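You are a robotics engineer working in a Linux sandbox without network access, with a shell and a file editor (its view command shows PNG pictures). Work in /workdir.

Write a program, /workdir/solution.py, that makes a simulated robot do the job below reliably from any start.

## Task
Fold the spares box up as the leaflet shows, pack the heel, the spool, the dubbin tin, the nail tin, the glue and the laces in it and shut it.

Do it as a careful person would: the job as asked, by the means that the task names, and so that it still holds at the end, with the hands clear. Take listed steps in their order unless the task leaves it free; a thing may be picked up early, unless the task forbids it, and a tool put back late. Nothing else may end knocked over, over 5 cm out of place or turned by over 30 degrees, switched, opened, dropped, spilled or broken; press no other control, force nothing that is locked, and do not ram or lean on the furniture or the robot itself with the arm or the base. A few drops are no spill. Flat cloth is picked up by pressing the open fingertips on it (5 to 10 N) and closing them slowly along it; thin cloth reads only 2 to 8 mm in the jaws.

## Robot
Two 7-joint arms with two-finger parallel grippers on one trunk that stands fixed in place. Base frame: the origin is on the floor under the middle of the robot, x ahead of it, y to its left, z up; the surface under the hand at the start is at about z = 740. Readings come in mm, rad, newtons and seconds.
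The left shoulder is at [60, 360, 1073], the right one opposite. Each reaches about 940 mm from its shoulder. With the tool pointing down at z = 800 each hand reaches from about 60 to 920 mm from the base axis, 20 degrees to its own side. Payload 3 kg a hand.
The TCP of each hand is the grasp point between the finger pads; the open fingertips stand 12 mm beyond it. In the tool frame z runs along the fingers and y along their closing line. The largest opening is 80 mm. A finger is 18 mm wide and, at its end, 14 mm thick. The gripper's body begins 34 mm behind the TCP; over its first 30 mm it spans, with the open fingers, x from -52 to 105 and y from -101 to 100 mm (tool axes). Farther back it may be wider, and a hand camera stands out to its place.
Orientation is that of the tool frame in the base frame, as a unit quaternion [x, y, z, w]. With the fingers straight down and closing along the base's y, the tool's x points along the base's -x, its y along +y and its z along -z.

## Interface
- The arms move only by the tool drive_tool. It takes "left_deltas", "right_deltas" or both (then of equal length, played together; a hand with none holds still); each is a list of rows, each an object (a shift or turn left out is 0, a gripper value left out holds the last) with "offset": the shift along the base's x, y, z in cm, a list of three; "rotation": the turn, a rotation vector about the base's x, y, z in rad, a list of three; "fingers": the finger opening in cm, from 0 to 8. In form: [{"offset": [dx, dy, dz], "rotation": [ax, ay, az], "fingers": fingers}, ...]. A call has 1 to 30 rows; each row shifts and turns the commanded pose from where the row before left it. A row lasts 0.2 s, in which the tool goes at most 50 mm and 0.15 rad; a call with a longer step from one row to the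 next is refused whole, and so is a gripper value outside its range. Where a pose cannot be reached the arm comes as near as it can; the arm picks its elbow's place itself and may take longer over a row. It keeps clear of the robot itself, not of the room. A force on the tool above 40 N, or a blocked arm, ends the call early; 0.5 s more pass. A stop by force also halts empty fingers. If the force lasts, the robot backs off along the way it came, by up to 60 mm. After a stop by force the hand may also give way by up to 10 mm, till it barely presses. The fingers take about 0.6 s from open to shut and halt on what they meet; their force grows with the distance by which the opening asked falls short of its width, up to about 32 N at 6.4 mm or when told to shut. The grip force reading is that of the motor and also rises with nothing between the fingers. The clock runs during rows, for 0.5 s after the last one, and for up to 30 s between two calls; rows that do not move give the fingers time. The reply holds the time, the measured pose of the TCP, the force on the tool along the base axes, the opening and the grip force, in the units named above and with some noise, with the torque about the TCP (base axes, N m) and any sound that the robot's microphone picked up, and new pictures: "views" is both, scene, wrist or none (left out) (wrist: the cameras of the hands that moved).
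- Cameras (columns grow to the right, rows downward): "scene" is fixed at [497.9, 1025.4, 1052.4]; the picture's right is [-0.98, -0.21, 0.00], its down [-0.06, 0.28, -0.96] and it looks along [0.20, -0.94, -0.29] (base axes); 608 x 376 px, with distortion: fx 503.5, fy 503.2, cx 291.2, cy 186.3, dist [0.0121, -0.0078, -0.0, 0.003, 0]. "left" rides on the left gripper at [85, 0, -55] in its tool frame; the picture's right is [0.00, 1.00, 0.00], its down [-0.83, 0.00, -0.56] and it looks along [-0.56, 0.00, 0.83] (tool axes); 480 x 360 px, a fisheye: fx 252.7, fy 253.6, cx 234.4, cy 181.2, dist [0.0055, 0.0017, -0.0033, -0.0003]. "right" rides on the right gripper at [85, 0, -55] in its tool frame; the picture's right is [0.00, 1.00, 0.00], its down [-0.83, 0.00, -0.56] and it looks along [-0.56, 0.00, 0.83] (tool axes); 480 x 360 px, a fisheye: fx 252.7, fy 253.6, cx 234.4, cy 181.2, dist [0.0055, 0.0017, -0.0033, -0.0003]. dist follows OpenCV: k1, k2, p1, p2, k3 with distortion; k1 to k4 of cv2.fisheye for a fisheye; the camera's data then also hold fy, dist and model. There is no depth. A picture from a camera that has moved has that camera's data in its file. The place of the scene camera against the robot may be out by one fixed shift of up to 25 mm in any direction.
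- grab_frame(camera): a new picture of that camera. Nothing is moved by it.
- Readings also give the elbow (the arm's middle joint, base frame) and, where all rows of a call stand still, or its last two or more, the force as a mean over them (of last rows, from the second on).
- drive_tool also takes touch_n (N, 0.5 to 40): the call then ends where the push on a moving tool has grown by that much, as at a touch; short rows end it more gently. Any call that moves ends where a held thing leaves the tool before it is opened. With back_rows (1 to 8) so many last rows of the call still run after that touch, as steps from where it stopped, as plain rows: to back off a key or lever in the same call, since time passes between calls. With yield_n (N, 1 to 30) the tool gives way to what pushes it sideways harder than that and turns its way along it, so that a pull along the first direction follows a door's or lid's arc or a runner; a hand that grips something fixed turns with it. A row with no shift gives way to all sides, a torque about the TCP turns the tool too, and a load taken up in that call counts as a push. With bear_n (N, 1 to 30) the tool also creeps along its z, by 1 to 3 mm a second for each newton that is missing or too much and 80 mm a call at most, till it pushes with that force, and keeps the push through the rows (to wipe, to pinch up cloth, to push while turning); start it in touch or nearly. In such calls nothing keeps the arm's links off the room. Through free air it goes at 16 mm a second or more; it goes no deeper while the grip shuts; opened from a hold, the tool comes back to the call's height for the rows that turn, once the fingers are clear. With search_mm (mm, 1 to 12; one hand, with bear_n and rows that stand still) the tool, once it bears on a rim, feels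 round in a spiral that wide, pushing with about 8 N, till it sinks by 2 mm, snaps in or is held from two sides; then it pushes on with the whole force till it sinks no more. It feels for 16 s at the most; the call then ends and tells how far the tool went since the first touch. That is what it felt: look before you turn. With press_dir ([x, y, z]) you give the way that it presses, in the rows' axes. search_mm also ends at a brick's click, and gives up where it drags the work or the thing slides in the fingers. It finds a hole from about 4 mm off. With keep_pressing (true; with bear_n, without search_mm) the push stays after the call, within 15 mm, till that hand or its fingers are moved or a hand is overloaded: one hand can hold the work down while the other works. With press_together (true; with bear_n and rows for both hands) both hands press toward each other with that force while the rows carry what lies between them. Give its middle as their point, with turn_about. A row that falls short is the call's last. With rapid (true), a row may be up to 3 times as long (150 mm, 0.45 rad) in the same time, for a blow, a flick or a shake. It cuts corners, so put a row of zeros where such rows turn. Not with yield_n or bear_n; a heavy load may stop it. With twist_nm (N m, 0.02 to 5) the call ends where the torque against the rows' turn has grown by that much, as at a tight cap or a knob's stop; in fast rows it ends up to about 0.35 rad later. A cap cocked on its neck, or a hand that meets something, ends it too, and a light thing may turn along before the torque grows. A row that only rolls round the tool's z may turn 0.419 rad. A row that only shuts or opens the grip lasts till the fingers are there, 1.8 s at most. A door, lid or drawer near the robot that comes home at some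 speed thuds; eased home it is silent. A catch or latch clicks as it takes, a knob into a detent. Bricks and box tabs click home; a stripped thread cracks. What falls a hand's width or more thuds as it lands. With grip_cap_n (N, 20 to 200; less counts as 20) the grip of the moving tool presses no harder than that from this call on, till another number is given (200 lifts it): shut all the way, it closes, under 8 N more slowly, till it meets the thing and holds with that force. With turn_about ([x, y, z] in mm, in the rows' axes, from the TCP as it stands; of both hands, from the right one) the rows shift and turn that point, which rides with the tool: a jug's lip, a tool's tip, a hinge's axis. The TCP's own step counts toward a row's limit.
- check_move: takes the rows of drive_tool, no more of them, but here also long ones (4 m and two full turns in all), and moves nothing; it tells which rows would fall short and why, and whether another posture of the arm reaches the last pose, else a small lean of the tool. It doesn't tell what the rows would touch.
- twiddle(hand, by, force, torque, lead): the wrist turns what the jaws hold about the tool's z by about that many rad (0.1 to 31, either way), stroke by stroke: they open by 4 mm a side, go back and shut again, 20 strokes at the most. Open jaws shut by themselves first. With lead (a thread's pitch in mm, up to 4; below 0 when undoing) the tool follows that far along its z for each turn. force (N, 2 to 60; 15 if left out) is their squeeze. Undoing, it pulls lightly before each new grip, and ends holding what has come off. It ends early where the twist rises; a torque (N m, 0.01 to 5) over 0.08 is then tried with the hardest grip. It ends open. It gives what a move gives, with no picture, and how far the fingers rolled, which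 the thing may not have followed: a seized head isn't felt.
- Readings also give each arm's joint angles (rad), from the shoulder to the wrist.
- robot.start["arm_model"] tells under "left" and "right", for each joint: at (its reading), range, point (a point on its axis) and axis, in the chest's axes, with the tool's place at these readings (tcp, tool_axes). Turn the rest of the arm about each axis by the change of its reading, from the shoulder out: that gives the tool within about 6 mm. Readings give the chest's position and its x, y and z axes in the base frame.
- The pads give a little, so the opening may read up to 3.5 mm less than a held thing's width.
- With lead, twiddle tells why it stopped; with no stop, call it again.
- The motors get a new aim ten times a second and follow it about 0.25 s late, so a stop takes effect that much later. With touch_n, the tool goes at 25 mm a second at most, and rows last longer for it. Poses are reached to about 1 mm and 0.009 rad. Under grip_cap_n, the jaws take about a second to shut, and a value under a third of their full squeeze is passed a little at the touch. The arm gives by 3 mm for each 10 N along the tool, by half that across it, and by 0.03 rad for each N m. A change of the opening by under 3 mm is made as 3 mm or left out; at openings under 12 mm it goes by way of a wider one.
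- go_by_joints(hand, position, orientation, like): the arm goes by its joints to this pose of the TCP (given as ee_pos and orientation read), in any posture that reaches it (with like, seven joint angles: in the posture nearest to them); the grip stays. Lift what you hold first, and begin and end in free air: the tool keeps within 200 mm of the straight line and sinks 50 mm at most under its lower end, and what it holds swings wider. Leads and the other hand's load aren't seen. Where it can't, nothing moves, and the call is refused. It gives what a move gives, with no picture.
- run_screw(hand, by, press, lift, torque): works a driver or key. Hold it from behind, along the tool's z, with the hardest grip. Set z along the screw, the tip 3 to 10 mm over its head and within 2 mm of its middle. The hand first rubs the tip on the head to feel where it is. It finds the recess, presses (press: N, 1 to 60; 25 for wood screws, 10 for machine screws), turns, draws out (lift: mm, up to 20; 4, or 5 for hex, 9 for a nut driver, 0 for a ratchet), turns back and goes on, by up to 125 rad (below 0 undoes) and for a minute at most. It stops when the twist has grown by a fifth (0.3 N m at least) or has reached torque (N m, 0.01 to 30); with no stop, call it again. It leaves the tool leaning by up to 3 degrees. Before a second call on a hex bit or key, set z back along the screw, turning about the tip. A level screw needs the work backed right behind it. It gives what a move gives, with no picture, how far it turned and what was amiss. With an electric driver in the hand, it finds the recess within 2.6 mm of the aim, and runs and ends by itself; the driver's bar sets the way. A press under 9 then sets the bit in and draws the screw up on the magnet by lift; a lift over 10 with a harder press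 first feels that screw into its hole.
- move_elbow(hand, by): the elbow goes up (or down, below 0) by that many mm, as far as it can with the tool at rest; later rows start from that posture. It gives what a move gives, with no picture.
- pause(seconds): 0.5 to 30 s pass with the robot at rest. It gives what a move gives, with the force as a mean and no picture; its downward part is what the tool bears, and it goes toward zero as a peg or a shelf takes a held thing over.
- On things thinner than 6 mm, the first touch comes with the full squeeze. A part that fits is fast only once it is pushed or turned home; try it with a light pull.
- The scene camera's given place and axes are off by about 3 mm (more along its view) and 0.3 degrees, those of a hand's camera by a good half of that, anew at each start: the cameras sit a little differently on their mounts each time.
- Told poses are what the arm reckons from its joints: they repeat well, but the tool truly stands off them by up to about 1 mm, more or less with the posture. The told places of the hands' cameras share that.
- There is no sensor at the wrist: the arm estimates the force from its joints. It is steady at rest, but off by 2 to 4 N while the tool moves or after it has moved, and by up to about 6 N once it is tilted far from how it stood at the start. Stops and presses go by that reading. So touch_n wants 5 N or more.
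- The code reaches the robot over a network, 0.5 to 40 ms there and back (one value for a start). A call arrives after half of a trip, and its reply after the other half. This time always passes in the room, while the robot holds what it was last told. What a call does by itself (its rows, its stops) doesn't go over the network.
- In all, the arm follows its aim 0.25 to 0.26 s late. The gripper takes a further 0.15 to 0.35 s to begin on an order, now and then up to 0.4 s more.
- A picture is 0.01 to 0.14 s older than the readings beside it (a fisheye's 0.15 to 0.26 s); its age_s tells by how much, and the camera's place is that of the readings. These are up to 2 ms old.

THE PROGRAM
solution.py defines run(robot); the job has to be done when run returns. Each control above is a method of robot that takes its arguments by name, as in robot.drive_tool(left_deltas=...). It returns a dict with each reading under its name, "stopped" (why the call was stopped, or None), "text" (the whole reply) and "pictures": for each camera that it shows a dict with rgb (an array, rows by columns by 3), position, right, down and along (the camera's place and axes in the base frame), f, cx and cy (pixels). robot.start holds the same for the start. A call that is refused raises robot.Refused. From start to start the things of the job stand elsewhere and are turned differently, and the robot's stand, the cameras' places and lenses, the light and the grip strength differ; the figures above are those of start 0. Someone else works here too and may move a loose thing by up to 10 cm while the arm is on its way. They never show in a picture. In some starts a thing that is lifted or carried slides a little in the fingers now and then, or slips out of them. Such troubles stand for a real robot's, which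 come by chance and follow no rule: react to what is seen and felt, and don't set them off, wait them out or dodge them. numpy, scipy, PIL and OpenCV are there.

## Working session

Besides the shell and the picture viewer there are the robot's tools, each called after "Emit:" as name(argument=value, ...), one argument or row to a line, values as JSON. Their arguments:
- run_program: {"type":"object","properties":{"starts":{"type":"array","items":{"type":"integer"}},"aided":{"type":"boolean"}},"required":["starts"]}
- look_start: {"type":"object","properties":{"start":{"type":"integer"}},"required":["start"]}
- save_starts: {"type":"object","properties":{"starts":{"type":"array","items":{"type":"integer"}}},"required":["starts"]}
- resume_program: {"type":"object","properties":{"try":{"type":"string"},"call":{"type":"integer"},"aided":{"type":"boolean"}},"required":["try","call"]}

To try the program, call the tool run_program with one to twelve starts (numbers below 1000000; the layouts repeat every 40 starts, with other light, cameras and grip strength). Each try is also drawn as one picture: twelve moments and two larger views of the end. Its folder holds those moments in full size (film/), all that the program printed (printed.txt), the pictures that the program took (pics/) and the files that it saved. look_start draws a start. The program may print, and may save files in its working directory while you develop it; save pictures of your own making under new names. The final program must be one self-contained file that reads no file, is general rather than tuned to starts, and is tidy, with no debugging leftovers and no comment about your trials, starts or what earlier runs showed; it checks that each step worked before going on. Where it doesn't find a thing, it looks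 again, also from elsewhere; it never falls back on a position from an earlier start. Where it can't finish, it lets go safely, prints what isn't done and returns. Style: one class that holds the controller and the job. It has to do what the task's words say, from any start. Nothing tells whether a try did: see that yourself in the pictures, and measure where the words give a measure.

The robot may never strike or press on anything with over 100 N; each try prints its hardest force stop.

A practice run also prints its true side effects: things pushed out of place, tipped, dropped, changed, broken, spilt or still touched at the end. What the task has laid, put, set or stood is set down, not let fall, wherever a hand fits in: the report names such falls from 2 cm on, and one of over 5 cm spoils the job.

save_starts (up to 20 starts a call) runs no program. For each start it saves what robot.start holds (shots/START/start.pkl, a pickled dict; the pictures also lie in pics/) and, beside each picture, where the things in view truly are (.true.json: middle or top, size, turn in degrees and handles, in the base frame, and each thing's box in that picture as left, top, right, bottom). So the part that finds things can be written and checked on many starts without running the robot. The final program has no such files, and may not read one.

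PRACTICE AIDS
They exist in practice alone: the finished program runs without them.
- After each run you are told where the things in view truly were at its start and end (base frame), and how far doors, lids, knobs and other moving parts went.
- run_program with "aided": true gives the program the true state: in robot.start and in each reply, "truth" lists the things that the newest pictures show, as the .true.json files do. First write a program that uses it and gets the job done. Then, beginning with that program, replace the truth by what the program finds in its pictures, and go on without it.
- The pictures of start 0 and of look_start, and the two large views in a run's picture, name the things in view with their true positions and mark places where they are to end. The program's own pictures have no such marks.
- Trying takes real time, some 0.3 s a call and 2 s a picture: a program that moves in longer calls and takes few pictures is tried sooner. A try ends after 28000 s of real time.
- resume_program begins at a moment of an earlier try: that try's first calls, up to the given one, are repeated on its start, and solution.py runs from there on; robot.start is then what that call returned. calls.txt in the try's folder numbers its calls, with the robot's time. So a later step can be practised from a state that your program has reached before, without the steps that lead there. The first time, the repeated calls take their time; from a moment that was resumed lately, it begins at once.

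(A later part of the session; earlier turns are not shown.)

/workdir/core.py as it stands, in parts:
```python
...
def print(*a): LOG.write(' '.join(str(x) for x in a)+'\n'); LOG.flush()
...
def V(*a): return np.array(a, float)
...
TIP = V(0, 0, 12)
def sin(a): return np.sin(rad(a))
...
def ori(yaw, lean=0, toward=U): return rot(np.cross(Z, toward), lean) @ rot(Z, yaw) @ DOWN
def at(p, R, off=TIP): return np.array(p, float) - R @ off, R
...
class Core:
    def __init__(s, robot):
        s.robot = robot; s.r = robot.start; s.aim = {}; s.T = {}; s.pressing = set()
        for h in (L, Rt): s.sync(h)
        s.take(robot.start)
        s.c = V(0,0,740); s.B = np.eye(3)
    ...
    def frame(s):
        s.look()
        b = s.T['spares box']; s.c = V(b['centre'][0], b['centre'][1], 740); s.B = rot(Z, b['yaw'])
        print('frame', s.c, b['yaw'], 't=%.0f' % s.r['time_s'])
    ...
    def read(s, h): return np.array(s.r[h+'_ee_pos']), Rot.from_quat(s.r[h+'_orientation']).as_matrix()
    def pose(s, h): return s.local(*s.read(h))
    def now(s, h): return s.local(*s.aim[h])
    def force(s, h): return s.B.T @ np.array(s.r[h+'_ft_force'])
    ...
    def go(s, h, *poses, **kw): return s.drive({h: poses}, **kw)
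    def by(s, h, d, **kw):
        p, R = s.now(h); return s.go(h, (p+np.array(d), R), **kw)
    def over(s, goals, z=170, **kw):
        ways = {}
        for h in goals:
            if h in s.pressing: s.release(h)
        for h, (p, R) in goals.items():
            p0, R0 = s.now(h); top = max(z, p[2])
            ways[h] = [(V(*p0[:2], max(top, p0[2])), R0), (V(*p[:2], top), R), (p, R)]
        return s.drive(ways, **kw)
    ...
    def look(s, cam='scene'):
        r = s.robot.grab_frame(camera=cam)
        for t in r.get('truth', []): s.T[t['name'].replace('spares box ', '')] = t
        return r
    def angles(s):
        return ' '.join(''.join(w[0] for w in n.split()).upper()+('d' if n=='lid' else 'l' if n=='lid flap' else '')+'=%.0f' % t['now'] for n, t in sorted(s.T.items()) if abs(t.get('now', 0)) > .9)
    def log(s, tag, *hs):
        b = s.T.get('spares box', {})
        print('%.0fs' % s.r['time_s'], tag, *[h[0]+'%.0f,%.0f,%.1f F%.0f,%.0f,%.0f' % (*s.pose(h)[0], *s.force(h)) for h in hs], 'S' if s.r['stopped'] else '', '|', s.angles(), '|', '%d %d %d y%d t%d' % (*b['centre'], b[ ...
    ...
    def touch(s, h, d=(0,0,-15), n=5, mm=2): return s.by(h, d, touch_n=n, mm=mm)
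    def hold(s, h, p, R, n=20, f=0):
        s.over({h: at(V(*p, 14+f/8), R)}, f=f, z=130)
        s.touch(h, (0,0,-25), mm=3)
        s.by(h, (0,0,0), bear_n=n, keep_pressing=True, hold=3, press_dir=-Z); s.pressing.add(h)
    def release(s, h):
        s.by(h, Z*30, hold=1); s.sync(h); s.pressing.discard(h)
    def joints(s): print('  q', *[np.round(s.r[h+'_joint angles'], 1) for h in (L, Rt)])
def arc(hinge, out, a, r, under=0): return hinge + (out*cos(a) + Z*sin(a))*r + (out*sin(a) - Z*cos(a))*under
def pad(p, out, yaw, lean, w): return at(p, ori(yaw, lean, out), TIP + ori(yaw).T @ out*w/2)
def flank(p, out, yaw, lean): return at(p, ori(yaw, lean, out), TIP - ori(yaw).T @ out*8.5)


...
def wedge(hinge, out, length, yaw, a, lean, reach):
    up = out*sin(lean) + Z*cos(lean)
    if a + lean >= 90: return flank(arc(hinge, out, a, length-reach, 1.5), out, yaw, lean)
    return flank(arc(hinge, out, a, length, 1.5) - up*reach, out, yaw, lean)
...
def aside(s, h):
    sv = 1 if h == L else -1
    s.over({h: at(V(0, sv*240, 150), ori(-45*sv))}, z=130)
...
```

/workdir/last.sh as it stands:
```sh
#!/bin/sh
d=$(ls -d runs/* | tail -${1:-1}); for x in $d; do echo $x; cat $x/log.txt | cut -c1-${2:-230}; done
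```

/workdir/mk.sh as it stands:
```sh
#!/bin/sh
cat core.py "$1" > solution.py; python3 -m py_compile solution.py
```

Emit:
resume_program(
  try="023_start30",
  call=113,
  aided=true,
)

```text
start 30: the program ran to its end; ended at 252 s after 44 calls; force stops 0; side effects: spares box inner is still touched; spares box right back ear is still touched; spares box left back ear is still touched; picture: runs/027_start30/film.png
truly, at the start (base frame, mm): spares box middle [512.0, 126.0, 741.0], turned 11.0 degrees; heel middle [706.0, -129.0, 748.0], turned -102.0 degrees; spares box inside top [512.0, 127.0, 743.0], turned 11.0 degrees; spool middle [673.0, -286.0, 751.0], turned -104.0 degrees; dubbin tin middle [553.0, -304.0, 748.0], turned 21.0 degrees; nail tin middle [582.0, -145.0, 748.0], turned -157.0 degrees; glue middle [404.0, -170.0, 749.0], turned -44.0 degrees; laces middle [547.0, -221.0, 749.0], turned -9.0 degrees; spares box right side middle [648.0, 152.0, 741.0], turned to 0.0 degrees (shut 90.0, open 0.0); spares box back wall middle [491.0, 237.0, 741.0], turned to -0.0 degrees (shut 90.0, open 0.0); spares box right back ear middle [627.0, 262.0, 741.0], turned to 0.0 degrees (shut 90.0, open 0.0); spares box front wall middle [534.0, 15.0, 741.0], turned to -0.0 degrees (shut 90.0, open 0.0); spares box right front ear middle [669.0, 41.0, 741.0], turned to -0.0 degrees (shut 90.0, open 0.0); spares box wall top middle [539.0, -15.0, 741.0], turned to -0.0 degrees (shut 90.0, open 0.0); spares box left side middle [377.0, 100.0, 741.0], turned to 0.0 degrees (shut 90.0, open 0.0); spares box inner wall middle [545.0, -44.0, 741.0], turned to -0.0 degrees (shut 90.0, open 0.0)
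truly, at the end (base frame, mm): spares box middle [510.0, 109.0, 741.0], turned 1.0 degrees; heel middle [706.0, -129.0, 748.0], turned -102.0 degrees; spares box inside top [510.0, 111.0, 743.0], turned 1.0 degrees; spool middle [673.0, -286.0, 751.0], turned -104.0 degrees; dubbin tin middle [553.0, -304.0, 748.0], turned 21.0 degrees; nail tin middle [582.0, -145.0, 748.0], turned -157.0 degrees; glue middle [404.0, -170.0, 749.0], turned -44.0 degrees; laces middle [547.0, -221.0, 749.0], turned -9.0 degrees; spares box inner wall middle [511.0, 43.0, 775.0], turned to 62.4 degrees (shut 90.0, open 0.0); spares box front wall middle [512.0, 21.0, 768.0], turned to 87.4 degrees (shut 90.0, open 0.0); spares box wall top middle [512.0, 24.0, 795.0], turned to 82.3 degrees (shut 90.0, open 0.0); spares box back wall middle [507.0, 223.0, 742.0], turned to 0.2 degrees (shut 90.0, open 0.0); spares box left back ear middle [426.0, 195.0, 767.0], turned to 81.6 degrees (shut 90.0, open 0.0); spares box right back ear middle [590.0, 199.0, 767.0], turned to 81.2 degrees (shut 90.0, open 0.0); spares box lid middle [505.0, 330.0, 742.0], turned to -0.3 degrees (shut 90.0, open 0.0); spares box left side middle [399.0, 107.0, 768.0], turned to 90.9 degrees (shut 90.0, open 0.0)
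truly, parts that move: spares box right side turns from 90 (shut) to 0 (open) degrees: 0 at the start, 0 to 90.4 on the way, 90.4 at the end; spares box back wall turns from 90 (shut) to 0 (open) degrees: -0 at the start, -0 to 1 on the way, 0.2 at the end; spares box right back ear turns from 90 (shut) to 0 (open) degrees: 0 at the start, 0 to 84.6 on the way, 81.2 at the end; spares box front wall turns from 90 (shut) to 0 (open) degrees: -0 at the start, -0 to 90.6 on the way, 87.4 at the end; spares box right front ear turns from 90 (shut) to 0 (open) degrees: -0 at the start, -0 to 88.1 on the way, 88.1 at the end; spares box wall top turns from 90 (shut) to 0 (open) degrees: -0 at the start, -0 to 98.7 on the way, 82.3 at the end; spares box left side turns from 90 (shut) to 0 (open) degrees: 0 at the start, 0 to 90.9 on the way, 90.9 at the end; spares box inner wall turns from 90 (shut) to 0 (open) degrees: -0 at the start, -0 to 64.9 on the way, 62.4 at the end
```

```bash
cd /workdir && ./last.sh; tail -1 runs/027*/calls.txt
```

```text
runs/027_start30
frame [509. 111. 740.] 1.0 t=208
  q [-0.2  0.6  0.5  2.1 -0.2  0.9 -1.1] [ 2.   0.7 -0.9  2.4  0.9  0.2  1.9]
215s both l24,87,58.8 F2,-1,3 r-104,-84,77.5 F-2,-3,6  | FW=47 IW=4 LBE=84 LFE=85 LS=62 RBE=84 RFE=86 RS=49 WT=16 | 509 111 741 y1 t0
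217s both l9,87,48.0 F3,-1,4 r-88,-85,73.3 F-3,0,6  | FW=47 IW=4 LBE=84 LFE=84 LS=76 RBE=84 RFE=86 RS=49 WT=16 | 509 111 741 y1 t0
220s both l-1,87,18.2 F-0,0,10 r-73,-84,67.5 F-4,1,7  | FW=42 IW=4 LBE=83 LFE=87 LS=91 RBE=83 RFE=86 RS=49 WT=16 | 509 111 741 y1 t0
222s bear l-1,87,18.1 F-1,0,18  | FW=42 IW=4 LBE=83 LFE=87 LS=91 RBE=83 RFE=86 RS=49 WT=16 | 509 111 741 y1 t0
224s free l-1,87,18.1 F-1,2,18  | FW=42 IW=4 LBE=83 LFE=87 LS=91 RBE=83 RFE=86 RS=90 WT=16 | 509 111 741 y1 t0
  q [-0.   0.5  0.3  2.4 -0.5  0.3 -0.8] [ 1.2  0.5 -0.6  2.3  1.   0.6 -0.3]
231s (-135, 72, 50) w49.6 r-0,-165,78.8 F-0,-2,1  | FW=59 IW=5 LBE=83 LFE=88 LS=91 RBE=83 RFE=88 RS=90 WT=20 | 509 111 741 y1 t0
233s (-105, 82, 50) w49.4 r-1,-134,88.8 F-1,-4,0  | FW=77 IW=5 LBE=83 LFE=89 LS=91 RBE=83 RFE=88 RS=90 WT=19 | 509 111 742 y1 t1
235s (-80, 80, 50) w49.2 r-1,-110,86.6 F-2,-6,0  | BW=1 FW=90 IW=8 LBE=83 LFE=90 LS=91 RBE=83 RFE=88 RS=90 WT=27 | 509 111 743 y1 t1
237s (-58, 68, 50) w49.0 r-0,-88,76.1 F0,-6,3  | FW=91 IW=13 LBE=83 LFE=91 LS=91 RBE=84 RFE=88 RS=90 WT=56 | 510 111 741 y1 t0
239s (-46, 56, 50) w49.4 r-1,-75,64.4 F-0,-3,5  | FW=90 IW=12 LBE=83 LFE=91 LS=91 RBE=83 RFE=88 RS=90 WT=78 | 510 111 741 y1 t0
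240s (-44, 45, 50) w49.6 r-0,-73,53.8 F0,-2,6  | FW=90 IW=11 LBE=83 LFE=90 LS=91 RBE=83 RFE=88 RS=90 WT=93 | 510 111 741 y1 t0
241s (-49, 35, 42, 8) w41.6 r-0,-73,47.3 F-2,-2,9  | FW=90 IW=21 LBE=83 LFE=90 LS=91 RBE=83 RFE=88 RS=90 WT=99 | 510 111 741 y1 t0
243s (-56, 28, 33, 5) w33.2 r-1,-73,41.4 F1,2,6  | FW=90 IW=36 LBE=83 LFE=90 LS=91 RBE=83 RFE=88 RS=90 WT=99 | 510 110 741 y1 t0
245s (-64, 23, 25, 2) w25.6 r-1,-76,38.1 F-0,3,6  | FW=90 IW=52 LBE=83 LFE=90 LS=91 RBE=83 RFE=88 RS=90 WT=99 | 510 110 741 y1 t0
246s (-72, 20, 17, 0) w21.0 r-1,-78,35.8 F1,7,10  | FW=90 IW=60 LBE=82 LFE=90 LS=91 RBE=82 RFE=88 RS=90 WT=98 | 509 110 741 y1 t0
247s (-77.5, 19, 11, 0) w19.6 r-1,-80,36.2 F-0,7,9  | FW=89 IW=64 LBE=82 LFE=90 LS=91 RBE=82 RFE=88 RS=90 WT=96 | 510 109 741 y1 t0
249s shut w19.6 r-1,-80,36.3 F-1,7,10  | FW=89 IW=65 LBE=82 LFE=90 LS=91 RBE=82 RFE=88 RS=90 WT=96 | 510 109 741 y1 t0
252s open r-1,-80,38.7 F-3,1,2  | FW=87 IW=62 LBE=82 LFE=90 LS=91 RBE=81 RFE=88 RS=90 WT=82 | 510 109 741 y1 t0
157 252.2 s grab_frame
```

```bash
cd /workdir
cat > e9.py <<'E'

def run(robot):
    s = Core(robot); s.frame(); s.pressing = {L}; h = Rt
    s.c = V(509.5, 109.5, 740)
    try:
        def A(v, z, w, lean=0): return (*at(V(0, v, z), ori(0, lean, -W), TIP + W*w/2), w)
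        s.go(h, A(-50, 27, 40), hold=2); s.look(h); s.log('start', h)
        for q in ((-58, 26, 31), (-65, 25, 24), (-72, 24, 17), (-77.5, 24, 11)):
            s.go(h, A(*q), mm=3, hold=2); s.look(h); s.log(str(q)+' w%.1f' % s.r[h+'_width'], h)
        s.by(h, (0,0,0), f=0, hold=5); s.look(h); s.log('shut w%.1f' % s.r[h+'_width'], h)
        print(s.r['text'][-300:])
        s.by(h, (0,0,0), f=40, hold=5); s.look(h); s.log('open', h)
    except Stop: pass
E
./mk.sh e9.py
```

```text
(no output)
```

Emit:
resume_program(
  try="027_start30",
  call=157,
  aided=true,
)

```text
start 30: the program ran to its end; ended at 263 s after 15 calls; force stops 0; side effects: spares box right back ear is still touched; spares box left back ear is still touched; picture: runs/028_start30/film.png
truly, at the start (base frame, mm): spares box middle [512.0, 126.0, 741.0], turned 11.0 degrees; heel middle [706.0, -129.0, 748.0], turned -102.0 degrees; spares box inside top [512.0, 127.0, 743.0], turned 11.0 degrees; spool middle [673.0, -286.0, 751.0], turned -104.0 degrees; dubbin tin middle [553.0, -304.0, 748.0], turned 21.0 degrees; nail tin middle [582.0, -145.0, 748.0], turned -157.0 degrees; glue middle [404.0, -170.0, 749.0], turned -44.0 degrees; laces middle [547.0, -221.0, 749.0], turned -9.0 degrees; spares box right side middle [648.0, 152.0, 741.0], turned to 0.0 degrees (shut 90.0, open 0.0); spares box back wall middle [491.0, 237.0, 741.0], turned to -0.0 degrees (shut 90.0, open 0.0); spares box right back ear middle [627.0, 262.0, 741.0], turned to 0.0 degrees (shut 90.0, open 0.0); spares box front wall middle [534.0, 15.0, 741.0], turned to -0.0 degrees (shut 90.0, open 0.0); spares box right front ear middle [669.0, 41.0, 741.0], turned to -0.0 degrees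 (shut 90.0, open 0.0); spares box wall top middle [539.0, -15.0, 741.0], turned to -0.0 degrees (shut 90.0, open 0.0); spares box left side middle [377.0, 100.0, 741.0], turned to 0.0 degrees (shut 90.0, open 0.0); spares box inner wall middle [545.0, -44.0, 741.0], turned to -0.0 degrees (shut 90.0, open 0.0)
truly, at the end (base frame, mm): spares box middle [510.0, 106.0, 742.0], turned 1.0 degrees; heel middle [706.0, -129.0, 748.0], turned -102.0 degrees; spares box inside top [510.0, 108.0, 743.0], turned 1.0 degrees; spool middle [673.0, -286.0, 751.0], turned -104.0 degrees; dubbin tin middle [553.0, -304.0, 748.0], turned 21.0 degrees; nail tin middle [582.0, -145.0, 748.0], turned -157.0 degrees; glue middle [404.0, -170.0, 749.0], turned -44.0 degrees; laces middle [547.0, -221.0, 749.0], turned -9.0 degrees; spares box front wall middle [511.0, 20.0, 769.0], turned to 89.6 degrees (shut 90.0, open 0.0); spares box inner wall middle [511.0, 27.0, 771.0], turned to 101.0 degrees (shut 90.0, open 0.0); spares box back wall middle [508.0, 220.0, 741.0], turned to 0.4 degrees (shut 90.0, open 0.0); spares box wall top middle [511.0, 23.0, 796.0], turned to 78.1 degrees (shut 90.0, open 0.0); spares box left front ear middle [430.0, 22.0, 768.0], turned to 89.6 degrees (shut 90.0, open 0.0); spares box right front ear middle [593.0, 25.0, 768.0], turned to 89.6 degrees (shut 90.0, open 0.0); spares box left back ear middle [426.0, 194.0, 767.0], turned to 78.0 degrees (shut 90.0, open 0.0); spares box right back ear middle [590.0, 198.0, 767.0], turned to 76.8 degrees (shut 90.0, open 0.0)
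truly, parts that move: spares box right side turns from 90 (shut) to 0 (open) degrees: 0 at the start, 0 to 90.4 on the way, 90.4 at the end; spares box back wall turns from 90 (shut) to 0 (open) degrees: -0 at the start, -0 to 1 on the way, 0.4 at the end; spares box right back ear turns from 90 (shut) to 0 (open) degrees: 0 at the start, 0 to 84.6 on the way, 76.8 at the end; spares box front wall turns from 90 (shut) to 0 (open) degrees: -0 at the start, -0 to 90.6 on the way, 89.6 at the end; spares box right front ear turns from 90 (shut) to 0 (open) degrees: -0 at the start, -0 to 91.4 on the way, 89.6 at the end; spares box wall top turns from 90 (shut) to 0 (open) degrees: -0 at the start, -0 to 98.7 on the way, 78.1 at the end; spares box left side turns from 90 (shut) to 0 (open) degrees: 0 at the start, 0 to 90.8 on the way, 90.6 at the end; spares box inner wall turns from 90 (shut) to 0 (open) degrees: -0 at the start, -0 to 108.9 on the way, 101 at the end
```

```bash
cd /workdir && ./last.sh; tail -1 runs/028*/calls.txt
```

```text
runs/028_start30
frame [510. 109. 740.] 1.0 t=252
254s start r-1,-75,31.8 F-0,-1,4  | FW=88 IW=61 LBE=82 LFE=90 RBE=81 RFE=90 WT=87 | 510 109 741 y1 t0
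255s (-58, 26, 31) w31.8 r-1,-76,30.6 F-1,3,2  | FW=88 IW=69 LBE=82 LFE=90 RBE=81 RFE=90 WT=87 | 510 109 741 y1 t0
256s (-65, 25, 24) w24.6 r-1,-79,29.3 F-0,6,1  | FW=89 IW=75 LBE=82 LFE=90 RBE=81 RFE=90 WT=89 | 510 109 742 y1 t0
258s (-72, 24, 17) w20.4 r-2,-80,29.0 F1,10,0  | FW=89 IW=81 LBE=80 LFE=90 RBE=79 RFE=90 WT=84 | 509 107 741 y1 t0
259s (-77.5, 24, 11) w16.2 r-2,-83,30.4 F-2,8,3  | FW=89 IW=94 LBE=79 LFE=90 RBE=78 RFE=90 WT=76 | 509 107 742 y1 t0
260s shut w9.0 r-1,-86,30.4 F-1,1,4  | FW=90 IW=109 LBE=78 LFE=90 RBE=77 RFE=90 WT=71 | 510 106 741 y1 t0
r_force: 34.2
right_joint angles: [1.326, 0.77, -0.604, 1.972, 0.677, 0.641, 0.262]
right_elbow: [170.9, -111.0, 1252.9]
right joints allow a turn about the tool's z of: [1.047, -4.887]
chest position: [-0.3, -0.2, 1072.9]
chest axes: [[1.0, 0.0, 0.0004], [0.0, 1.0, 0.0002], [-0.0004, -0.0002, 1.0]]
263s open r-1,-87,28.8 F-1,-0,-0  | FW=90 IW=101 LBE=78 LFE=90 RBE=77 RFE=90 WT=78 | 510 106 742 y1 t0
172 263.0 s grab_frame
```

```bash
cd /workdir
cat >> core.py <<'E'
def heard(s): return [l for l in s.r['text'].split('\n') if l.split(':')[0] not in s.r and 'joints allow' not in l]
def crease(s, h, hinge, out, yaw, length, to, N=10):
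    w = 50; e = V(0,0,0)
    def P(a, c, dz=0, lean=4.2, w=w): return pad(arc(hinge, out, a, length-c) + e + Z*dz, out, yaw, lean, w)
    s.over({h: P(0, -5, 6)}, f=w, z=110); s.joints()
    s.touch(h, (0,0,-8)); e[2] = max((s.now(h)[0] - P(0, -5)[0])[2], -.6) + .1
    s.go(h, P(0, -5), hold=2); f0 = s.force(h); c = 2
    def n(): return (s.force(h)-f0) @ out
    for k in range(4):
        s.go(h, P(0, c), mm=2.5, hold=2)
        if n() > N-1.5: break
        c += np.clip((N-n())/3.5, .5, 2)
    print('dz %.1f c %.1f n %.1f' % (e[2], c, n()))
    for a0, a1 in ((0, 30), (30, 60)):
        s.go(h, *[P(a, c) for a in np.linspace(a0, a1, 7)[1:]], mm=3, hold=1); s.look(h); s.log('up', h)
    s.go(h, *[P(a, np.interp(a, [60, 70, 90], [c, c+1, 11])) for a in np.linspace(60, 90, 5)[1:]], mm=4, hold=1); s.look(h); s.log('90', h)
    s.go(h, *[P(a, 11, lean=np.interp(a, [90, 130], [4.2, 12])) for a in np.linspace(90, to, 5)[1:]], mm=5, hold=15); s.look(h); s.log('over', h); s.joints()
    s.go(h, *[P(a, 11, lean=np.interp(a, [90, 130], [4.2, 12])) for a in np.linspace(to, 70, 5)[1:]], mm=10); s.by(h, out*5+Z*60); s.look(h); s.log('rest')
E
cat > e9.py <<'E'

def run(robot):
    s = Core(robot); s.frame(); s.pressing = {L}; h = Rt
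    try:
        s.by(h, Z*50); s.by(h, (0,0,0), f=0, hold=3)
        s.go(h, at(V(0, -78, 64), ori(0, 10, -W))); s.by(h, -Z*14, mm=2, touch_n=20); s.look(h); s.log('seat', h); print(heard(s))
        s.by(h, Z*70); s.look(h); s.log('free')
        s.release(L); aside(s, L); s.frame(); s.log('off')
        s.hold(h, (0, 156), ori(90, 22, -W), n=18); s.joints()
        crease(s, L, V(106.5, 250, 1.5), U, -90, 43.5, 140)
        crease(s, L, V(0, 301, 1.5), W, 0, 45, 150)
        crease(s, L, V(-106.5, 250, 1.5), -U, -90, 43.5, 140)
    except Stop: pass
E
./mk.sh e9.py
```

```text
(no output)
```

Emit:
resume_program(
  try="028_start30",
  call=172,
  aided=true,
)

```text
start 30: the program ran to its end; ended at 359 s after 65 calls; force stops 0; side effects: spares box lid is still touched; picture: runs/029_start30/film.png
truly, at the start (base frame, mm): spares box middle [512.0, 126.0, 741.0], turned 11.0 degrees; heel middle [706.0, -129.0, 748.0], turned -102.0 degrees; spares box inside top [512.0, 127.0, 743.0], turned 11.0 degrees; spool middle [673.0, -286.0, 751.0], turned -104.0 degrees; dubbin tin middle [553.0, -304.0, 748.0], turned 21.0 degrees; nail tin middle [582.0, -145.0, 748.0], turned -157.0 degrees; glue middle [404.0, -170.0, 749.0], turned -44.0 degrees; laces middle [547.0, -221.0, 749.0], turned -9.0 degrees; spares box right side middle [648.0, 152.0, 741.0], turned to 0.0 degrees (shut 90.0, open 0.0); spares box back wall middle [491.0, 237.0, 741.0], turned to -0.0 degrees (shut 90.0, open 0.0); spares box right back ear middle [627.0, 262.0, 741.0], turned to 0.0 degrees (shut 90.0, open 0.0); spares box front wall middle [534.0, 15.0, 741.0], turned to -0.0 degrees (shut 90.0, open 0.0); spares box right front ear middle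 [669.0, 41.0, 741.0], turned to -0.0 degrees (shut 90.0, open 0.0); spares box wall top middle [539.0, -15.0, 741.0], turned to -0.0 degrees (shut 90.0, open 0.0); spares box left side middle [377.0, 100.0, 741.0], turned to 0.0 degrees (shut 90.0, open 0.0); spares box inner wall middle [545.0, -44.0, 741.0], turned to -0.0 degrees (shut 90.0, open 0.0)
truly, at the end (base frame, mm): spares box middle [511.0, 107.0, 742.0], turned 0.0 degrees; dubbin tin middle [553.0, -304.0, 748.0], turned 21.0 degrees; glue middle [404.0, -170.0, 749.0], turned -44.0 degrees; laces middle [547.0, -221.0, 749.0], turned -9.0 degrees; spares box back wall middle [512.0, 220.0, 741.0], turned to -0.1 degrees (shut 90.0, open 0.0); spares box lid middle [512.0, 328.0, 741.0], turned to 0.1 degrees (shut 90.0, open 0.0); spares box right back ear middle [595.0, 196.0, 769.0], turned to 76.7 degrees (shut 90.0, open 0.0); spares box left back ear middle [428.0, 197.0, 769.0], turned to 77.8 degrees (shut 90.0, open 0.0); spares box left lid wing middle [385.0, 332.0, 742.0], turned to 0.9 degrees (shut 90.0, open 0.0); spares box right lid wing middle [640.0, 331.0, 742.0], turned to 0.8 degrees (shut 90.0, open 0.0); spares box lid flap middle [513.0, 431.0, 745.0], turned to 8.2 degrees (shut 90.0, open 0.0); spares box left side middle [399.0, 107.0, 768.0], turned to 88.7 degrees (shut 90.0, open 0.0); spares box inner wall middle [511.0, 27.0, 769.0], turned to 97.6 degrees (shut 90.0, open 0.0); spares box wall top middle [511.0, 23.0, 795.0], turned to 81.5 degrees (shut 90.0, open 0.0); spares box left front ear middle [428.0, 24.0, 769.0], turned to 89.9 degrees (shut 90.0, open 0.0); leaflet middle [848.0, 148.0, 873.0], turned -90.0 degrees
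truly, parts that move: spares box right side turns from 90 (shut) to 0 (open) degrees: 0 at the start, 0 to 91.4 on the way, 88.7 at the end; spares box back wall turns from 90 (shut) to 0 (open) degrees: -0 at the start, -0.1 to 0.5 on the way, -0.1 at the end; spares box right back ear turns from 90 (shut) to 0 (open) degrees: 0 at the start, 0 to 81.2 on the way, 76.7 at the end; spares box front wall turns from 90 (shut) to 0 (open) degrees: -0 at the start, -0 to 90.5 on the way, 89.5 at the end; spares box right front ear turns from 90 (shut) to 0 (open) degrees: -0 at the start, -0 to -0 on the way, -0 at the end; spares box wall top turns from 90 (shut) to 0 (open) degrees: -0 at the start, -0 to 88.6 on the way, 81.5 at the end; spares box left side turns from 90 (shut) to 0 (open) degrees: 0 at the start, 0 to 91.4 on the way, 88.7 at the end; spares box inner wall turns from 90 (shut) to 0 (open) degrees: -0 at the start, -0 to 108.9 on the way, 97.6 at the end
```

```bash
cd /workdir && ./last.sh; tail -1 runs/029*/calls.txt
```

```text
runs/029_start30
frame [510. 106. 740.] 1.0 t=263
268s seat r-0,-80,69.3 F-6,-2,20  | FW=90 IW=98 LBE=78 LFE=90 LS=91 RBE=77 RS=91 WT=81 | 510 106 741 y1 t0 heard: click, click
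[]
269s free  | FW=90 IW=98 LBE=78 LFE=90 LS=91 RBE=77 RS=91 WT=81 | 510 106 742 y1 t0
frame [509. 107. 740.] 1.0 t=273
273s off  | FW=90 IW=98 LBE=78 LFE=90 LS=91 RBE=77 RS=91 WT=82 | 509 107 741 y1 t0
  q [-0.4  0.   0.4  2.6 -0.   0.6 -0.7] [ 0.7  1.   0.3  1.4  0.   0.4 -0.8]
  q [-0.3  0.7  0.3  2.  -0.4  0.6 -1.3] [ 0.7  1.   0.3  1.4  0.   0.4 -0.8]
dz 0.6 c 3.3 n 8.8
293s up l118,250,35.5 F1,-3,-1  | FW=90 IW=98 LBE=78 LFE=90 LS=91 RBE=77 RS=89 WT=82 | 510 108 741 y2 t0
296s up l103,251,50.9 F1,0,-3  | FW=90 IW=98 LBE=78 LFE=90 LS=91 RBE=77 RS=89 WT=82 | 510 108 741 y2 t0
298s 90 l83,251,48.3 F-0,-1,-2  | FW=90 IW=98 LBE=78 LFE=90 LS=91 RBE=77 RS=89 WT=82 | 510 108 741 y2 t0
303s over l60,251,39.3 F0,-1,-2  | FW=90 IW=98 LBE=78 LFE=90 LS=91 RBE=77 RS=89 WT=82 | 510 108 741 y2 t0
  q [-0.4  0.5  0.4  2.2 -0.3  0.7 -1.3] [ 0.7  1.   0.3  1.4  0.   0.4 -0.8]
305s rest  | FW=90 IW=98 LBE=78 LFE=90 LS=91 RBE=77 RS=89 WT=82 | 510 108 742 y2 t0
  q [-0.4  0.4  0.2  2.5  0.   0.2 -0.2] [ 0.7  1.   0.3  1.4  0.   0.4 -0.8]
dz 0.0 c 3.0 n 10.5
318s up l1,320,36.7 F0,15,-1  | FW=90 IW=98 LBE=78 LFE=90 LS=91 Ld=4 LFl=8 RBE=77 RS=89 WT=82 | 511 106 741 y2 t0
322s up l-0,298,51.3 F1,-1,-1  | FW=90 IW=98 LBE=78 LFE=90 LS=91 LFl=8 RBE=77 RS=89 WT=82 | 512 107 742 y2 t0
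324s 90 l-0,277,48.9 F-0,-0,-1  | FW=90 IW=98 LBE=78 LFE=90 LS=91 LFl=8 RBE=77 RS=89 WT=82 | 512 107 742 y2 t0
329s over l1,254,39.7 F-3,10,10  | FW=90 IW=98 LBE=78 LFE=90 LS=91 LFl=8 RBE=77 RS=89 WT=82 | 512 107 741 y2 t0
  q [-0.5  0.4  0.5  2.5  0.3  0.3 -0.4] [ 0.6  1.   0.3  1.5  0.   0.4 -0.8]
332s rest  | FW=90 IW=98 LBE=78 LFE=90 LS=91 LFl=8 RBE=77 RS=89 WT=82 | 512 107 742 y2 t0
  q [ 0.2  0.3 -0.4  2.9 -0.8 -0.2 -0.9] [ 0.7  1.   0.3  1.4  0.   0.4 -0.8]
dz -0.5 c 3.7 n 9.0
346s up l-120,251,32.7 F-9,3,-3  | FW=90 IW=98 LBE=78 LFE=90 LLW=11 LS=91 Ld=5 LFl=8 RBE=77 RS=89 WT=82 | 513 107 742 y1 t0
349s up l-102,249,48.9 F-1,-1,-1  | FW=90 IW=98 LBE=78 LFE=90 LS=91 LFl=8 RBE=77 RS=89 WT=82 | 511 107 741 y0 t0
351s 90 l-83,249,47.1 F0,-1,-2  | FW=90 IW=98 LBE=78 LFE=90 LS=91 LFl=8 RBE=77 RS=89 WT=82 | 511 107 741 y0 t0
356s over l-60,249,38.9 F-1,-0,-2  | FW=90 IW=98 LBE=78 LFE=90 LS=91 LFl=8 RBE=77 RS=89 WT=82 | 511 107 741 y0 t0
  q [ 0.3  0.4 -0.4  2.8 -0.8 -0.2 -0.9] [ 0.7  1.   0.3  1.4  0.   0.4 -0.8]
359s rest  | FW=90 IW=98 LBE=78 LFE=90 LS=91 LFl=8 RBE=77 RS=89 WT=82 | 511 107 742 y0 t0
237 358.8 s grab_frame
```

```bash
cd /workdir
python3 - <<'E'
s=open('core.py').read()
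s=s.replace("def crease(s, h, hinge, out, yaw, length, to, N=10):\n    w = 50;","def crease(s, h, hinge, out, yaw, length, to, N=11, w=50, lean0=4.2, by_pad=True):\n   ").replace("lean=4.2, w=w): return pad(arc(hinge, out, a, length-c)","lean=lean0, w=w): return pad(arc(hinge, out, a, length-c)")
s=s.replace("""    for a0, a1 in ((0, 30), (30, 60)):
        s.go(h, *[P(a, c) for a in np.linspace(a0, a1, 7)[1:]], mm=3, hold=1); s.look(h); s.log('up', h)
""","""    for a0, a1 in ((0, 20), (20, 42), (42, 60))[:2+by_pad]:
        s.go(h, *[P(a, c) for a in np.linspace(a0, a1, 5)[1:]], mm=3, hold=1); s.look(h); s.look(); s.log('up', h)
    if not by_pad:
        s.by(h, (0,0,0), hold=8); s.by(h, out*25, mm=8)
        def Q(a): return wedge(hinge, out, length-np.interp(a, [14, 45], [1, 0]), yaw-90, a, 14, np.interp(a, [12, 30, 70], [4, 8, 12]))
        p, R = Q(12)
        s.over({h: (p + out*8, R)}, z=80, f=0)
        s.go(h, *[Q(a) for a in (12, 20, 30, 40, 50, 60, 70, 78)], mm=5); s.look(h); s.log('78', h)
        s.go(h, *[Q(a) for a in np.linspace(78, to, 7)[1:]], mm=8, hold=15); s.look(h); s.log('over', h)
        s.go(h, *[Q(a) for a in np.linspace(to, 75, 5)[1:]], mm=14); s.by(h, out*20+Z*60); s.look(h); s.log('rest'); return
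""")
s=s.replace("for n, t in sorted(s.T.items()) if abs(t.get('now', 0)) > .9)","for n, t in sorted(s.T.items()) if abs(t.get('now', 0)) > .9 and s.show in n+' ')").replace("s.pressing = set()\n","s.pressing = set(); s.show = ''\n")
open('core.py','w').write(s)
E
cat > e9.py <<'E'

def run(robot):
    s = Core(robot); s.frame(); h = Rt; s.show = 'lid'
    try:
        s.hold(h, (0, 195), ori(90, 35, -W), n=18); s.joints()
        crease(s, L, V(0, 301, 1.5), W, 0, 45, 150, w=36, lean0=5.5, by_pad=False)
        crease(s, L, V(106.5, 248, 1.5), U, -90, 43.5, 140)
        crease(s, L, V(-106.5, 248, 1.5), -U, -90, 43.5, 140)
    except Stop: pass
E
./mk.sh e9.py; sed -n '172,190p' runs/029*/calls.txt | tr '\n' ';'
```

```text
172 263.0 s grab_frame;173 263.0 s grab_frame;174 264.0 s drive_tool;175 265.7 s drive_tool;176 266.6 s drive_tool;177 268.5 s drive_tool;178 268.5 s grab_frame;179 269.4 s drive_tool;180 269.4 s grab_frame;181 270.3 s drive_tool;182 272.8 s drive_tool;183 272.8 s grab_frame;184 277.4 s drive_tool;185 278.8 s drive_tool;186 280.1 s drive_tool;187 283.1 s drive_tool;188 284.6 s drive_tool;189 285.7 s drive_tool;190 287.3 s drive_tool;
```

Emit:
resume_program(
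  try="029_start30",
  call=183,
  aided=true,
)

```text
start 30: the program ran to its end; ended at 360 s after 68 calls; force stops 0; side effects: spares box is still touched; spares box lid is still touched; picture: runs/030_start30/film.png
truly, at the start (base frame, mm): spares box middle [512.0, 126.0, 741.0], turned 11.0 degrees; heel middle [706.0, -129.0, 748.0], turned -102.0 degrees; spares box inside top [512.0, 127.0, 743.0], turned 11.0 degrees; spool middle [673.0, -286.0, 751.0], turned -104.0 degrees; dubbin tin middle [553.0, -304.0, 748.0], turned 21.0 degrees; nail tin middle [582.0, -145.0, 748.0], turned -157.0 degrees; glue middle [404.0, -170.0, 749.0], turned -44.0 degrees; laces middle [547.0, -221.0, 749.0], turned -9.0 degrees; spares box right side middle [648.0, 152.0, 741.0], turned to 0.0 degrees (shut 90.0, open 0.0); spares box back wall middle [491.0, 237.0, 741.0], turned to -0.0 degrees (shut 90.0, open 0.0); spares box right back ear middle [627.0, 262.0, 741.0], turned to 0.0 degrees (shut 90.0, open 0.0); spares box front wall middle [534.0, 15.0, 741.0], turned to -0.0 degrees (shut 90.0, open 0.0); spares box right front ear middle [669.0, 41.0, 741.0], turned to -0.0 degrees (shut 90.0, open 0.0); spares box wall top middle [539.0, -15.0, 741.0], turned to -0.0 degrees (shut 90.0, open 0.0); spares box left side middle [377.0, 100.0, 741.0], turned to 0.0 degrees (shut 90.0, open 0.0); spares box inner wall middle [545.0, -44.0, 741.0], turned to -0.0 degrees (shut 90.0, open 0.0)
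truly, at the end (base frame, mm): spares box middle [512.0, 107.0, 741.0], turned 1.0 degrees; dubbin tin middle [553.0, -304.0, 748.0], turned 21.0 degrees; glue middle [404.0, -170.0, 749.0], turned -44.0 degrees; laces middle [547.0, -221.0, 749.0], turned -9.0 degrees; spares box lid middle [510.0, 328.0, 741.0], turned to 0.0 degrees (shut 90.0, open 0.0); spares box back wall middle [511.0, 220.0, 741.0], turned to -0.0 degrees (shut 90.0, open 0.0); spares box left lid wing middle [383.0, 330.0, 742.0], turned to 0.2 degrees (shut 90.0, open 0.0); spares box left back ear middle [428.0, 196.0, 769.0], turned to 77.8 degrees (shut 90.0, open 0.0); spares box right lid wing middle [638.0, 333.0, 742.0], turned to 0.1 degrees (shut 90.0, open 0.0); spares box lid flap middle [509.0, 432.0, 741.0], turned to 0.0 degrees (shut 90.0, open 0.0); spares box left side middle [400.0, 106.0, 768.0], turned to 88.7 degrees (shut 90.0, open 0.0); spares box inner wall middle [513.0, 27.0, 769.0], turned to 97.6 degrees (shut 90.0, open 0.0); spares box left front ear middle [430.0, 23.0, 769.0], turned to 89.9 degrees (shut 90.0, open 0.0); leaflet middle [848.0, 148.0, 873.0], turned -90.0 degrees
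truly, parts that move: spares box right side turns from 90 (shut) to 0 (open) degrees: 0 at the start, 0 to 91.4 on the way, 88.7 at the end; spares box back wall turns from 90 (shut) to 0 (open) degrees: -0 at the start, -0 to 0.5 on the way, -0 at the end; spares box right back ear turns from 90 (shut) to 0 (open) degrees: 0 at the start, 0 to 76.8 on the way, 76.7 at the end; spares box front wall turns from 90 (shut) to 0 (open) degrees: -0 at the start, -0 to 90.5 on the way, 89.5 at the end; spares box right front ear turns from 90 (shut) to 0 (open) degrees: -0 at the start, -0 to -0 on the way, -0 at the end; spares box wall top turns from 90 (shut) to 0 (open) degrees: -0 at the start, -0 to 81.5 on the way, 81.5 at the end; spares box left side turns from 90 (shut) to 0 (open) degrees: 0 at the start, 0 to 91.4 on the way, 88.7 at the end; spares box inner wall turns from 90 (shut) to 0 (open) degrees: -0 at the start, -0 to 101 on the way, 97.6 at the end
```

```bash
cd /workdir && ./last.sh; tail -1 runs/030*/calls.txt
```

```text
runs/030_start30
frame [509. 107. 740.] 1.0 t=273
  q [-0.4  0.   0.4  2.6 -0.   0.6 -0.7] [ 0.6  1.2  0.5  1.4  0.1  0.2 -1. ]
  q [-0.4  0.4  0.2  2.5  0.   0.2 -0.2] [ 0.6  1.2  0.5  1.4  0.1  0.2 -1. ]
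dz 0.6 c 2.9 n 10.1
290s up l0,324,29.7 F1,-1,-2  |  | 510 107 741 y1 t0
293s up l0,315,43.6 F0,-2,-2  |  | 510 107 741 y1 t0
303s 78 l0,320,42.6 F1,-0,-2  |  | 510 107 741 y1 t0
308s over l0,284,28.8 F1,-0,-1  |  | 510 107 741 y1 t0
310s rest  |  | 510 107 741 y1 t0
  q [-0.4  0.7  0.4  2.  -0.5  0.6 -1.2] [ 0.6  1.2  0.5  1.4  0.1  0.2 -1. ]
dz 0.2 c 2.0 n 10.1
319s up l121,248,29.5 F1,-1,-1  |  | 510 108 741 y1 t0
321s up l113,248,43.2 F1,-1,-1  |  | 510 108 741 y1 t0
324s up l103,249,51.7 F1,0,-2  |  | 510 108 741 y1 t0
326s 90 l82,249,48.8 F0,-0,-2  |  | 510 108 741 y1 t0
331s over l59,249,39.8 F0,-0,-1  |  | 510 108 741 y1 t0
  q [-0.5  0.6  0.4  2.2 -0.4  0.7 -1.3] [ 0.6  1.2  0.5  1.4  0.1  0.2 -1. ]
333s rest  |  | 510 108 741 y1 t0
  q [ 0.2  0.3 -0.3  2.9 -0.7 -0.2 -1. ] [ 0.6  1.2  0.5  1.4  0.1  0.2 -1. ]
dz -0.5 c 7.0 n 7.1
346s up l-120,249,25.6 F-10,3,-3  | LLW=14 | 512 107 741 y1 t0
349s up l-110,248,39.9 F-1,-0,-1  |  | 512 107 741 y1 t0
350s up l-100,248,46.4 F-0,0,-2  |  | 512 107 741 y1 t0
353s 90 l-83,248,47.9 F1,-1,-1  |  | 512 107 741 y1 t0
358s over l-59,248,39.4 F-1,-0,-1  |  | 512 107 741 y1 t0
  q [ 0.2  0.3 -0.4  2.8 -0.7 -0.2 -1. ] [ 0.6  1.2  0.5  1.4  0.1  0.2 -1. ]
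360s rest  |  | 512 107 741 y1 t0
251 360.2 s grab_frame
```

```bash
cd /workdir && cat > e9.py <<'E'

def trial(s, name, hinge, out, yaw, length, N, lean=4.2, w=50, dz=.1):
    h = L; e = V(0,0,0)
    def P(a, c, dz=0): return pad(arc(hinge, out, a, length-c) + e + Z*dz, out, yaw, lean, w)
    s.over({h: P(0, -5, 6)}, f=w, z=60)
    s.touch(h, (0,0,-8)); e[2] = max((s.now(h)[0] - P(0, -5)[0])[2], -.6) + dz
    s.go(h, P(0, -5), hold=2); f0 = s.force(h); c = 2
    def n(): return (s.force(h)-f0) @ out
    for k in range(5):
        s.go(h, P(0, c), mm=2.5, hold=2)
        if n() > N-1.5: break
        c += np.clip((N-n())/3.5, .5, 2)
    print(name, 'lean', lean, 'dz %.1f c %.1f n %.1f fz %.1f' % (e[2], c, n(), (s.force(h)-f0)[2]), s.pose(h)[0])
    z0 = s.pose(h)[0][2]; o = []
    for a in (2, 4, 6, 9, 12, 16, 20, 26, 32, 40):
        s.go(h, P(a, c), mm=1.5, hold=1); s.look(h); b = s.T[name]['now']; z = s.pose(h)[0][2]-z0
        o.append('%d:%.1f slip%.1f n%.0f t%.0f' % (a, b, z-length*sin(b), n(), (s.force(h)-f0)[2]))
        if n() < 2: break
    print('  ', ' | '.join(o)); s.by(h, out*20, mm=8)
def run(robot):
    s = Core(robot); s.frame(); s.pressing = {Rt}; s.show = 'lid'
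    try:
        trial(s, 'right lid wing', V(106.5, 248, 1.5), U, -90, 43.5, 11)
        trial(s, 'right lid wing', V(106.5, 248, 1.5), U, -90, 43.5, 18)
        trial(s, 'lid flap', V(0, 301, 1.5), W, 0, 45, 11, dz=-.5)
    except Stop: pass
E
./mk.sh e9.py; sed -n '184,190p' runs/030*/calls.txt | tr '\n' ';'
```

```text
184 272.9 s grab_frame;185 277.4 s drive_tool;186 278.8 s drive_tool;187 280.1 s drive_tool;188 282.8 s drive_tool;189 284.4 s drive_tool;190 285.5 s drive_tool;
```

Emit:
resume_program(
  try="030_start30",
  call=187,
  aided=true,
)

```text
start 30: the program ran to its end; ended at 332 s after 60 calls; force stops 0; side effects: spares box is still touched; spares box lid is still touched; picture: runs/031_start30/film.png
truly, at the start (base frame, mm): spares box middle [512.0, 126.0, 741.0], turned 11.0 degrees; heel middle [706.0, -129.0, 748.0], turned -102.0 degrees; spares box inside top [512.0, 127.0, 743.0], turned 11.0 degrees; spool middle [673.0, -286.0, 751.0], turned -104.0 degrees; dubbin tin middle [553.0, -304.0, 748.0], turned 21.0 degrees; nail tin middle [582.0, -145.0, 748.0], turned -157.0 degrees; glue middle [404.0, -170.0, 749.0], turned -44.0 degrees; laces middle [547.0, -221.0, 749.0], turned -9.0 degrees; spares box right side middle [648.0, 152.0, 741.0], turned to 0.0 degrees (shut 90.0, open 0.0); spares box back wall middle [491.0, 237.0, 741.0], turned to -0.0 degrees (shut 90.0, open 0.0); spares box right back ear middle [627.0, 262.0, 741.0], turned to 0.0 degrees (shut 90.0, open 0.0); spares box front wall middle [534.0, 15.0, 741.0], turned to -0.0 degrees (shut 90.0, open 0.0); spares box right front ear middle [669.0, 41.0, 741.0], turned to -0.0 degrees (shut 90.0, open 0.0); spares box wall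 top middle [539.0, -15.0, 741.0], turned to -0.0 degrees (shut 90.0, open 0.0); spares box left side middle [377.0, 100.0, 741.0], turned to 0.0 degrees (shut 90.0, open 0.0); spares box inner wall middle [545.0, -44.0, 741.0], turned to -0.0 degrees (shut 90.0, open 0.0)
truly, at the end (base frame, mm): spares box middle [511.0, 108.0, 741.0], turned 2.0 degrees; dubbin tin middle [553.0, -304.0, 748.0], turned 21.0 degrees; nail tin middle [582.0, -145.0, 748.0], turned -157.0 degrees; glue middle [404.0, -170.0, 749.0], turned -44.0 degrees; laces middle [547.0, -221.0, 749.0], turned -9.0 degrees; spares box lid flap middle [500.0, 432.0, 741.0], turned to 0.0 degrees (shut 90.0, open 0.0); spares box lid middle [503.0, 329.0, 741.0], turned to 0.0 degrees (shut 90.0, open 0.0); spares box back wall middle [507.0, 221.0, 741.0], turned to -0.0 degrees (shut 90.0, open 0.0); spares box right back ear middle [592.0, 201.0, 769.0], turned to 76.7 degrees (shut 90.0, open 0.0); spares box left back ear middle [425.0, 194.0, 769.0], turned to 77.8 degrees (shut 90.0, open 0.0); spares box right lid wing middle [631.0, 337.0, 743.0], turned to 5.1 degrees (shut 90.0, open 0.0); spares box left lid wing middle [376.0, 327.0, 742.0], turned to 0.2 degrees (shut 90.0, open 0.0); spares box left side middle [399.0, 103.0, 768.0], turned to 88.7 degrees (shut 90.0, open 0.0); spares box inner wall middle [514.0, 28.0, 769.0], turned to 97.6 degrees (shut 90.0, open 0.0); spares box wall top middle [514.0, 24.0, 795.0], turned to 81.5 degrees (shut 90.0, open 0.0); leaflet middle [848.0, 148.0, 873.0], turned -90.0 degrees
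truly, parts that move: spares box right side turns from 90 (shut) to 0 (open) degrees: 0 at the start, 0 to 91.4 on the way, 88.7 at the end; spares box back wall turns from 90 (shut) to 0 (open) degrees: -0 at the start, -0 to -0 on the way, -0 at the end; spares box right back ear turns from 90 (shut) to 0 (open) degrees: 0 at the start, 0 to 76.7 on the way, 76.7 at the end; spares box front wall turns from 90 (shut) to 0 (open) degrees: -0 at the start, -0 to 89.5 on the way, 89.5 at the end; spares box right front ear turns from 90 (shut) to 0 (open) degrees: -0 at the start, -0 to -0 on the way, -0 at the end; spares box wall top turns from 90 (shut) to 0 (open) degrees: -0 at the start, -0 to 81.5 on the way, 81.5 at the end; spares box left side turns from 90 (shut) to 0 (open) degrees: 0 at the start, 0 to 91.2 on the way, 88.7 at the end; spares box inner wall turns from 90 (shut) to 0 (open) degrees: -0 at the start, -0 to 97.7 on the way, 97.6 at the end
```

```bash
cd /workdir && ./last.sh 1 400; tail -1 runs/031*/calls.txt
```

```text
runs/031_start30
frame [510. 107. 740.] 1.0 t=280
right lid wing lean 4.2 dz 0.7 c 8.1 n 5.1 fz 3.4 [120.8 248.4  17.3]
   2:0.0 slip0.2 n4 t3 | 4:0.0 slip0.5 n1 t0
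right lid wing lean 4.2 dz 0.2 c 10.7 n 13.5 fz -0.9 [122.4 250.2  17.5]
   2:4.1 slip-2.2 n15 t-2 | 4:6.1 slip-1.8 n15 t-1 | 6:6.7 slip-1.8 n15 t-1 | 9:9.5 slip-2.2 n16 t-2 | 12:11.8 slip-2.2 n15 t-3 | 16:14.3 slip-2.0 n16 t-2 | 20:17.5 slip-1.9 n15 t-1 | 26:22.4 slip-1.7 n13 t-2 | 32:5.1 slip11.1 n0 t-1
lid flap lean 4.2 dz -0.3 c 2.0 n 10.2 fz -0.1 [  0.4 323.4  15.3]
   2:1.1 slip-0.1 n10 t-2 | 4:2.8 slip0.0 n9 t-3 | 6:4.6 slip-0.0 n9 t-4 | 9:7.3 slip-0.1 n8 t-3 | 12:10.3 slip0.2 n9 t-4 | 16:13.2 slip-0.1 n8 t-4 | 20:0.0 slip14.6 n-3 t-2
247 332.1 s drive_tool
```

```bash
cd /workdir
ls old; grep -l -i "chisel" old/* ; cat > e9.py <<'E'

def chisel(s, name, edge, out, yaw, lean, n):
    h = L
    def P(d, z=0): return flank(edge + out*d + Z*z, out, yaw, lean)
    s.over({h: P(6, 8)}, f=0, z=70); s.joints()
    s.touch(h, (0,0,-12)); z0 = s.now(h)[0][2] - P(6)[0][2]; f0 = s.force(h); o = []
    for k in range(6):
        s.by(h, -out*2.5, mm=1.25, bear_n=n, press_dir=-Z); s.look(h); f = s.force(h)-f0
        o.append('d%.1f z%.1f a%.1f n%.0f t%.0f' % ((s.pose(h)[0]-P(0)[0]) @ out, s.pose(h)[0][2]-P(0)[0][2], s.T[name]['now'], f @ out, f[2]))
        if f @ out > 18 or s.r['stopped']: break
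    print(name, lean, n, 'z0 %.1f' % z0, ' | '.join(o)); s.log('end', h); s.by(h, out*25+Z*3, mm=8)
def run(robot):
    s = Core(robot); s.frame(); s.pressing = {Rt}; s.show = 'lid'
    try:
        chisel(s, 'lid flap', V(0, 346, 0), W, 90, 40, 5)
        chisel(s, 'lid flap', V(0, 346, 0), W, 90, 30, 8)
    except Stop: pass
E
./mk.sh e9.py
```

```text
core.py
e1.py
e2.py
e3.py
e4.py
e5.py
e6.py
e7.py
```

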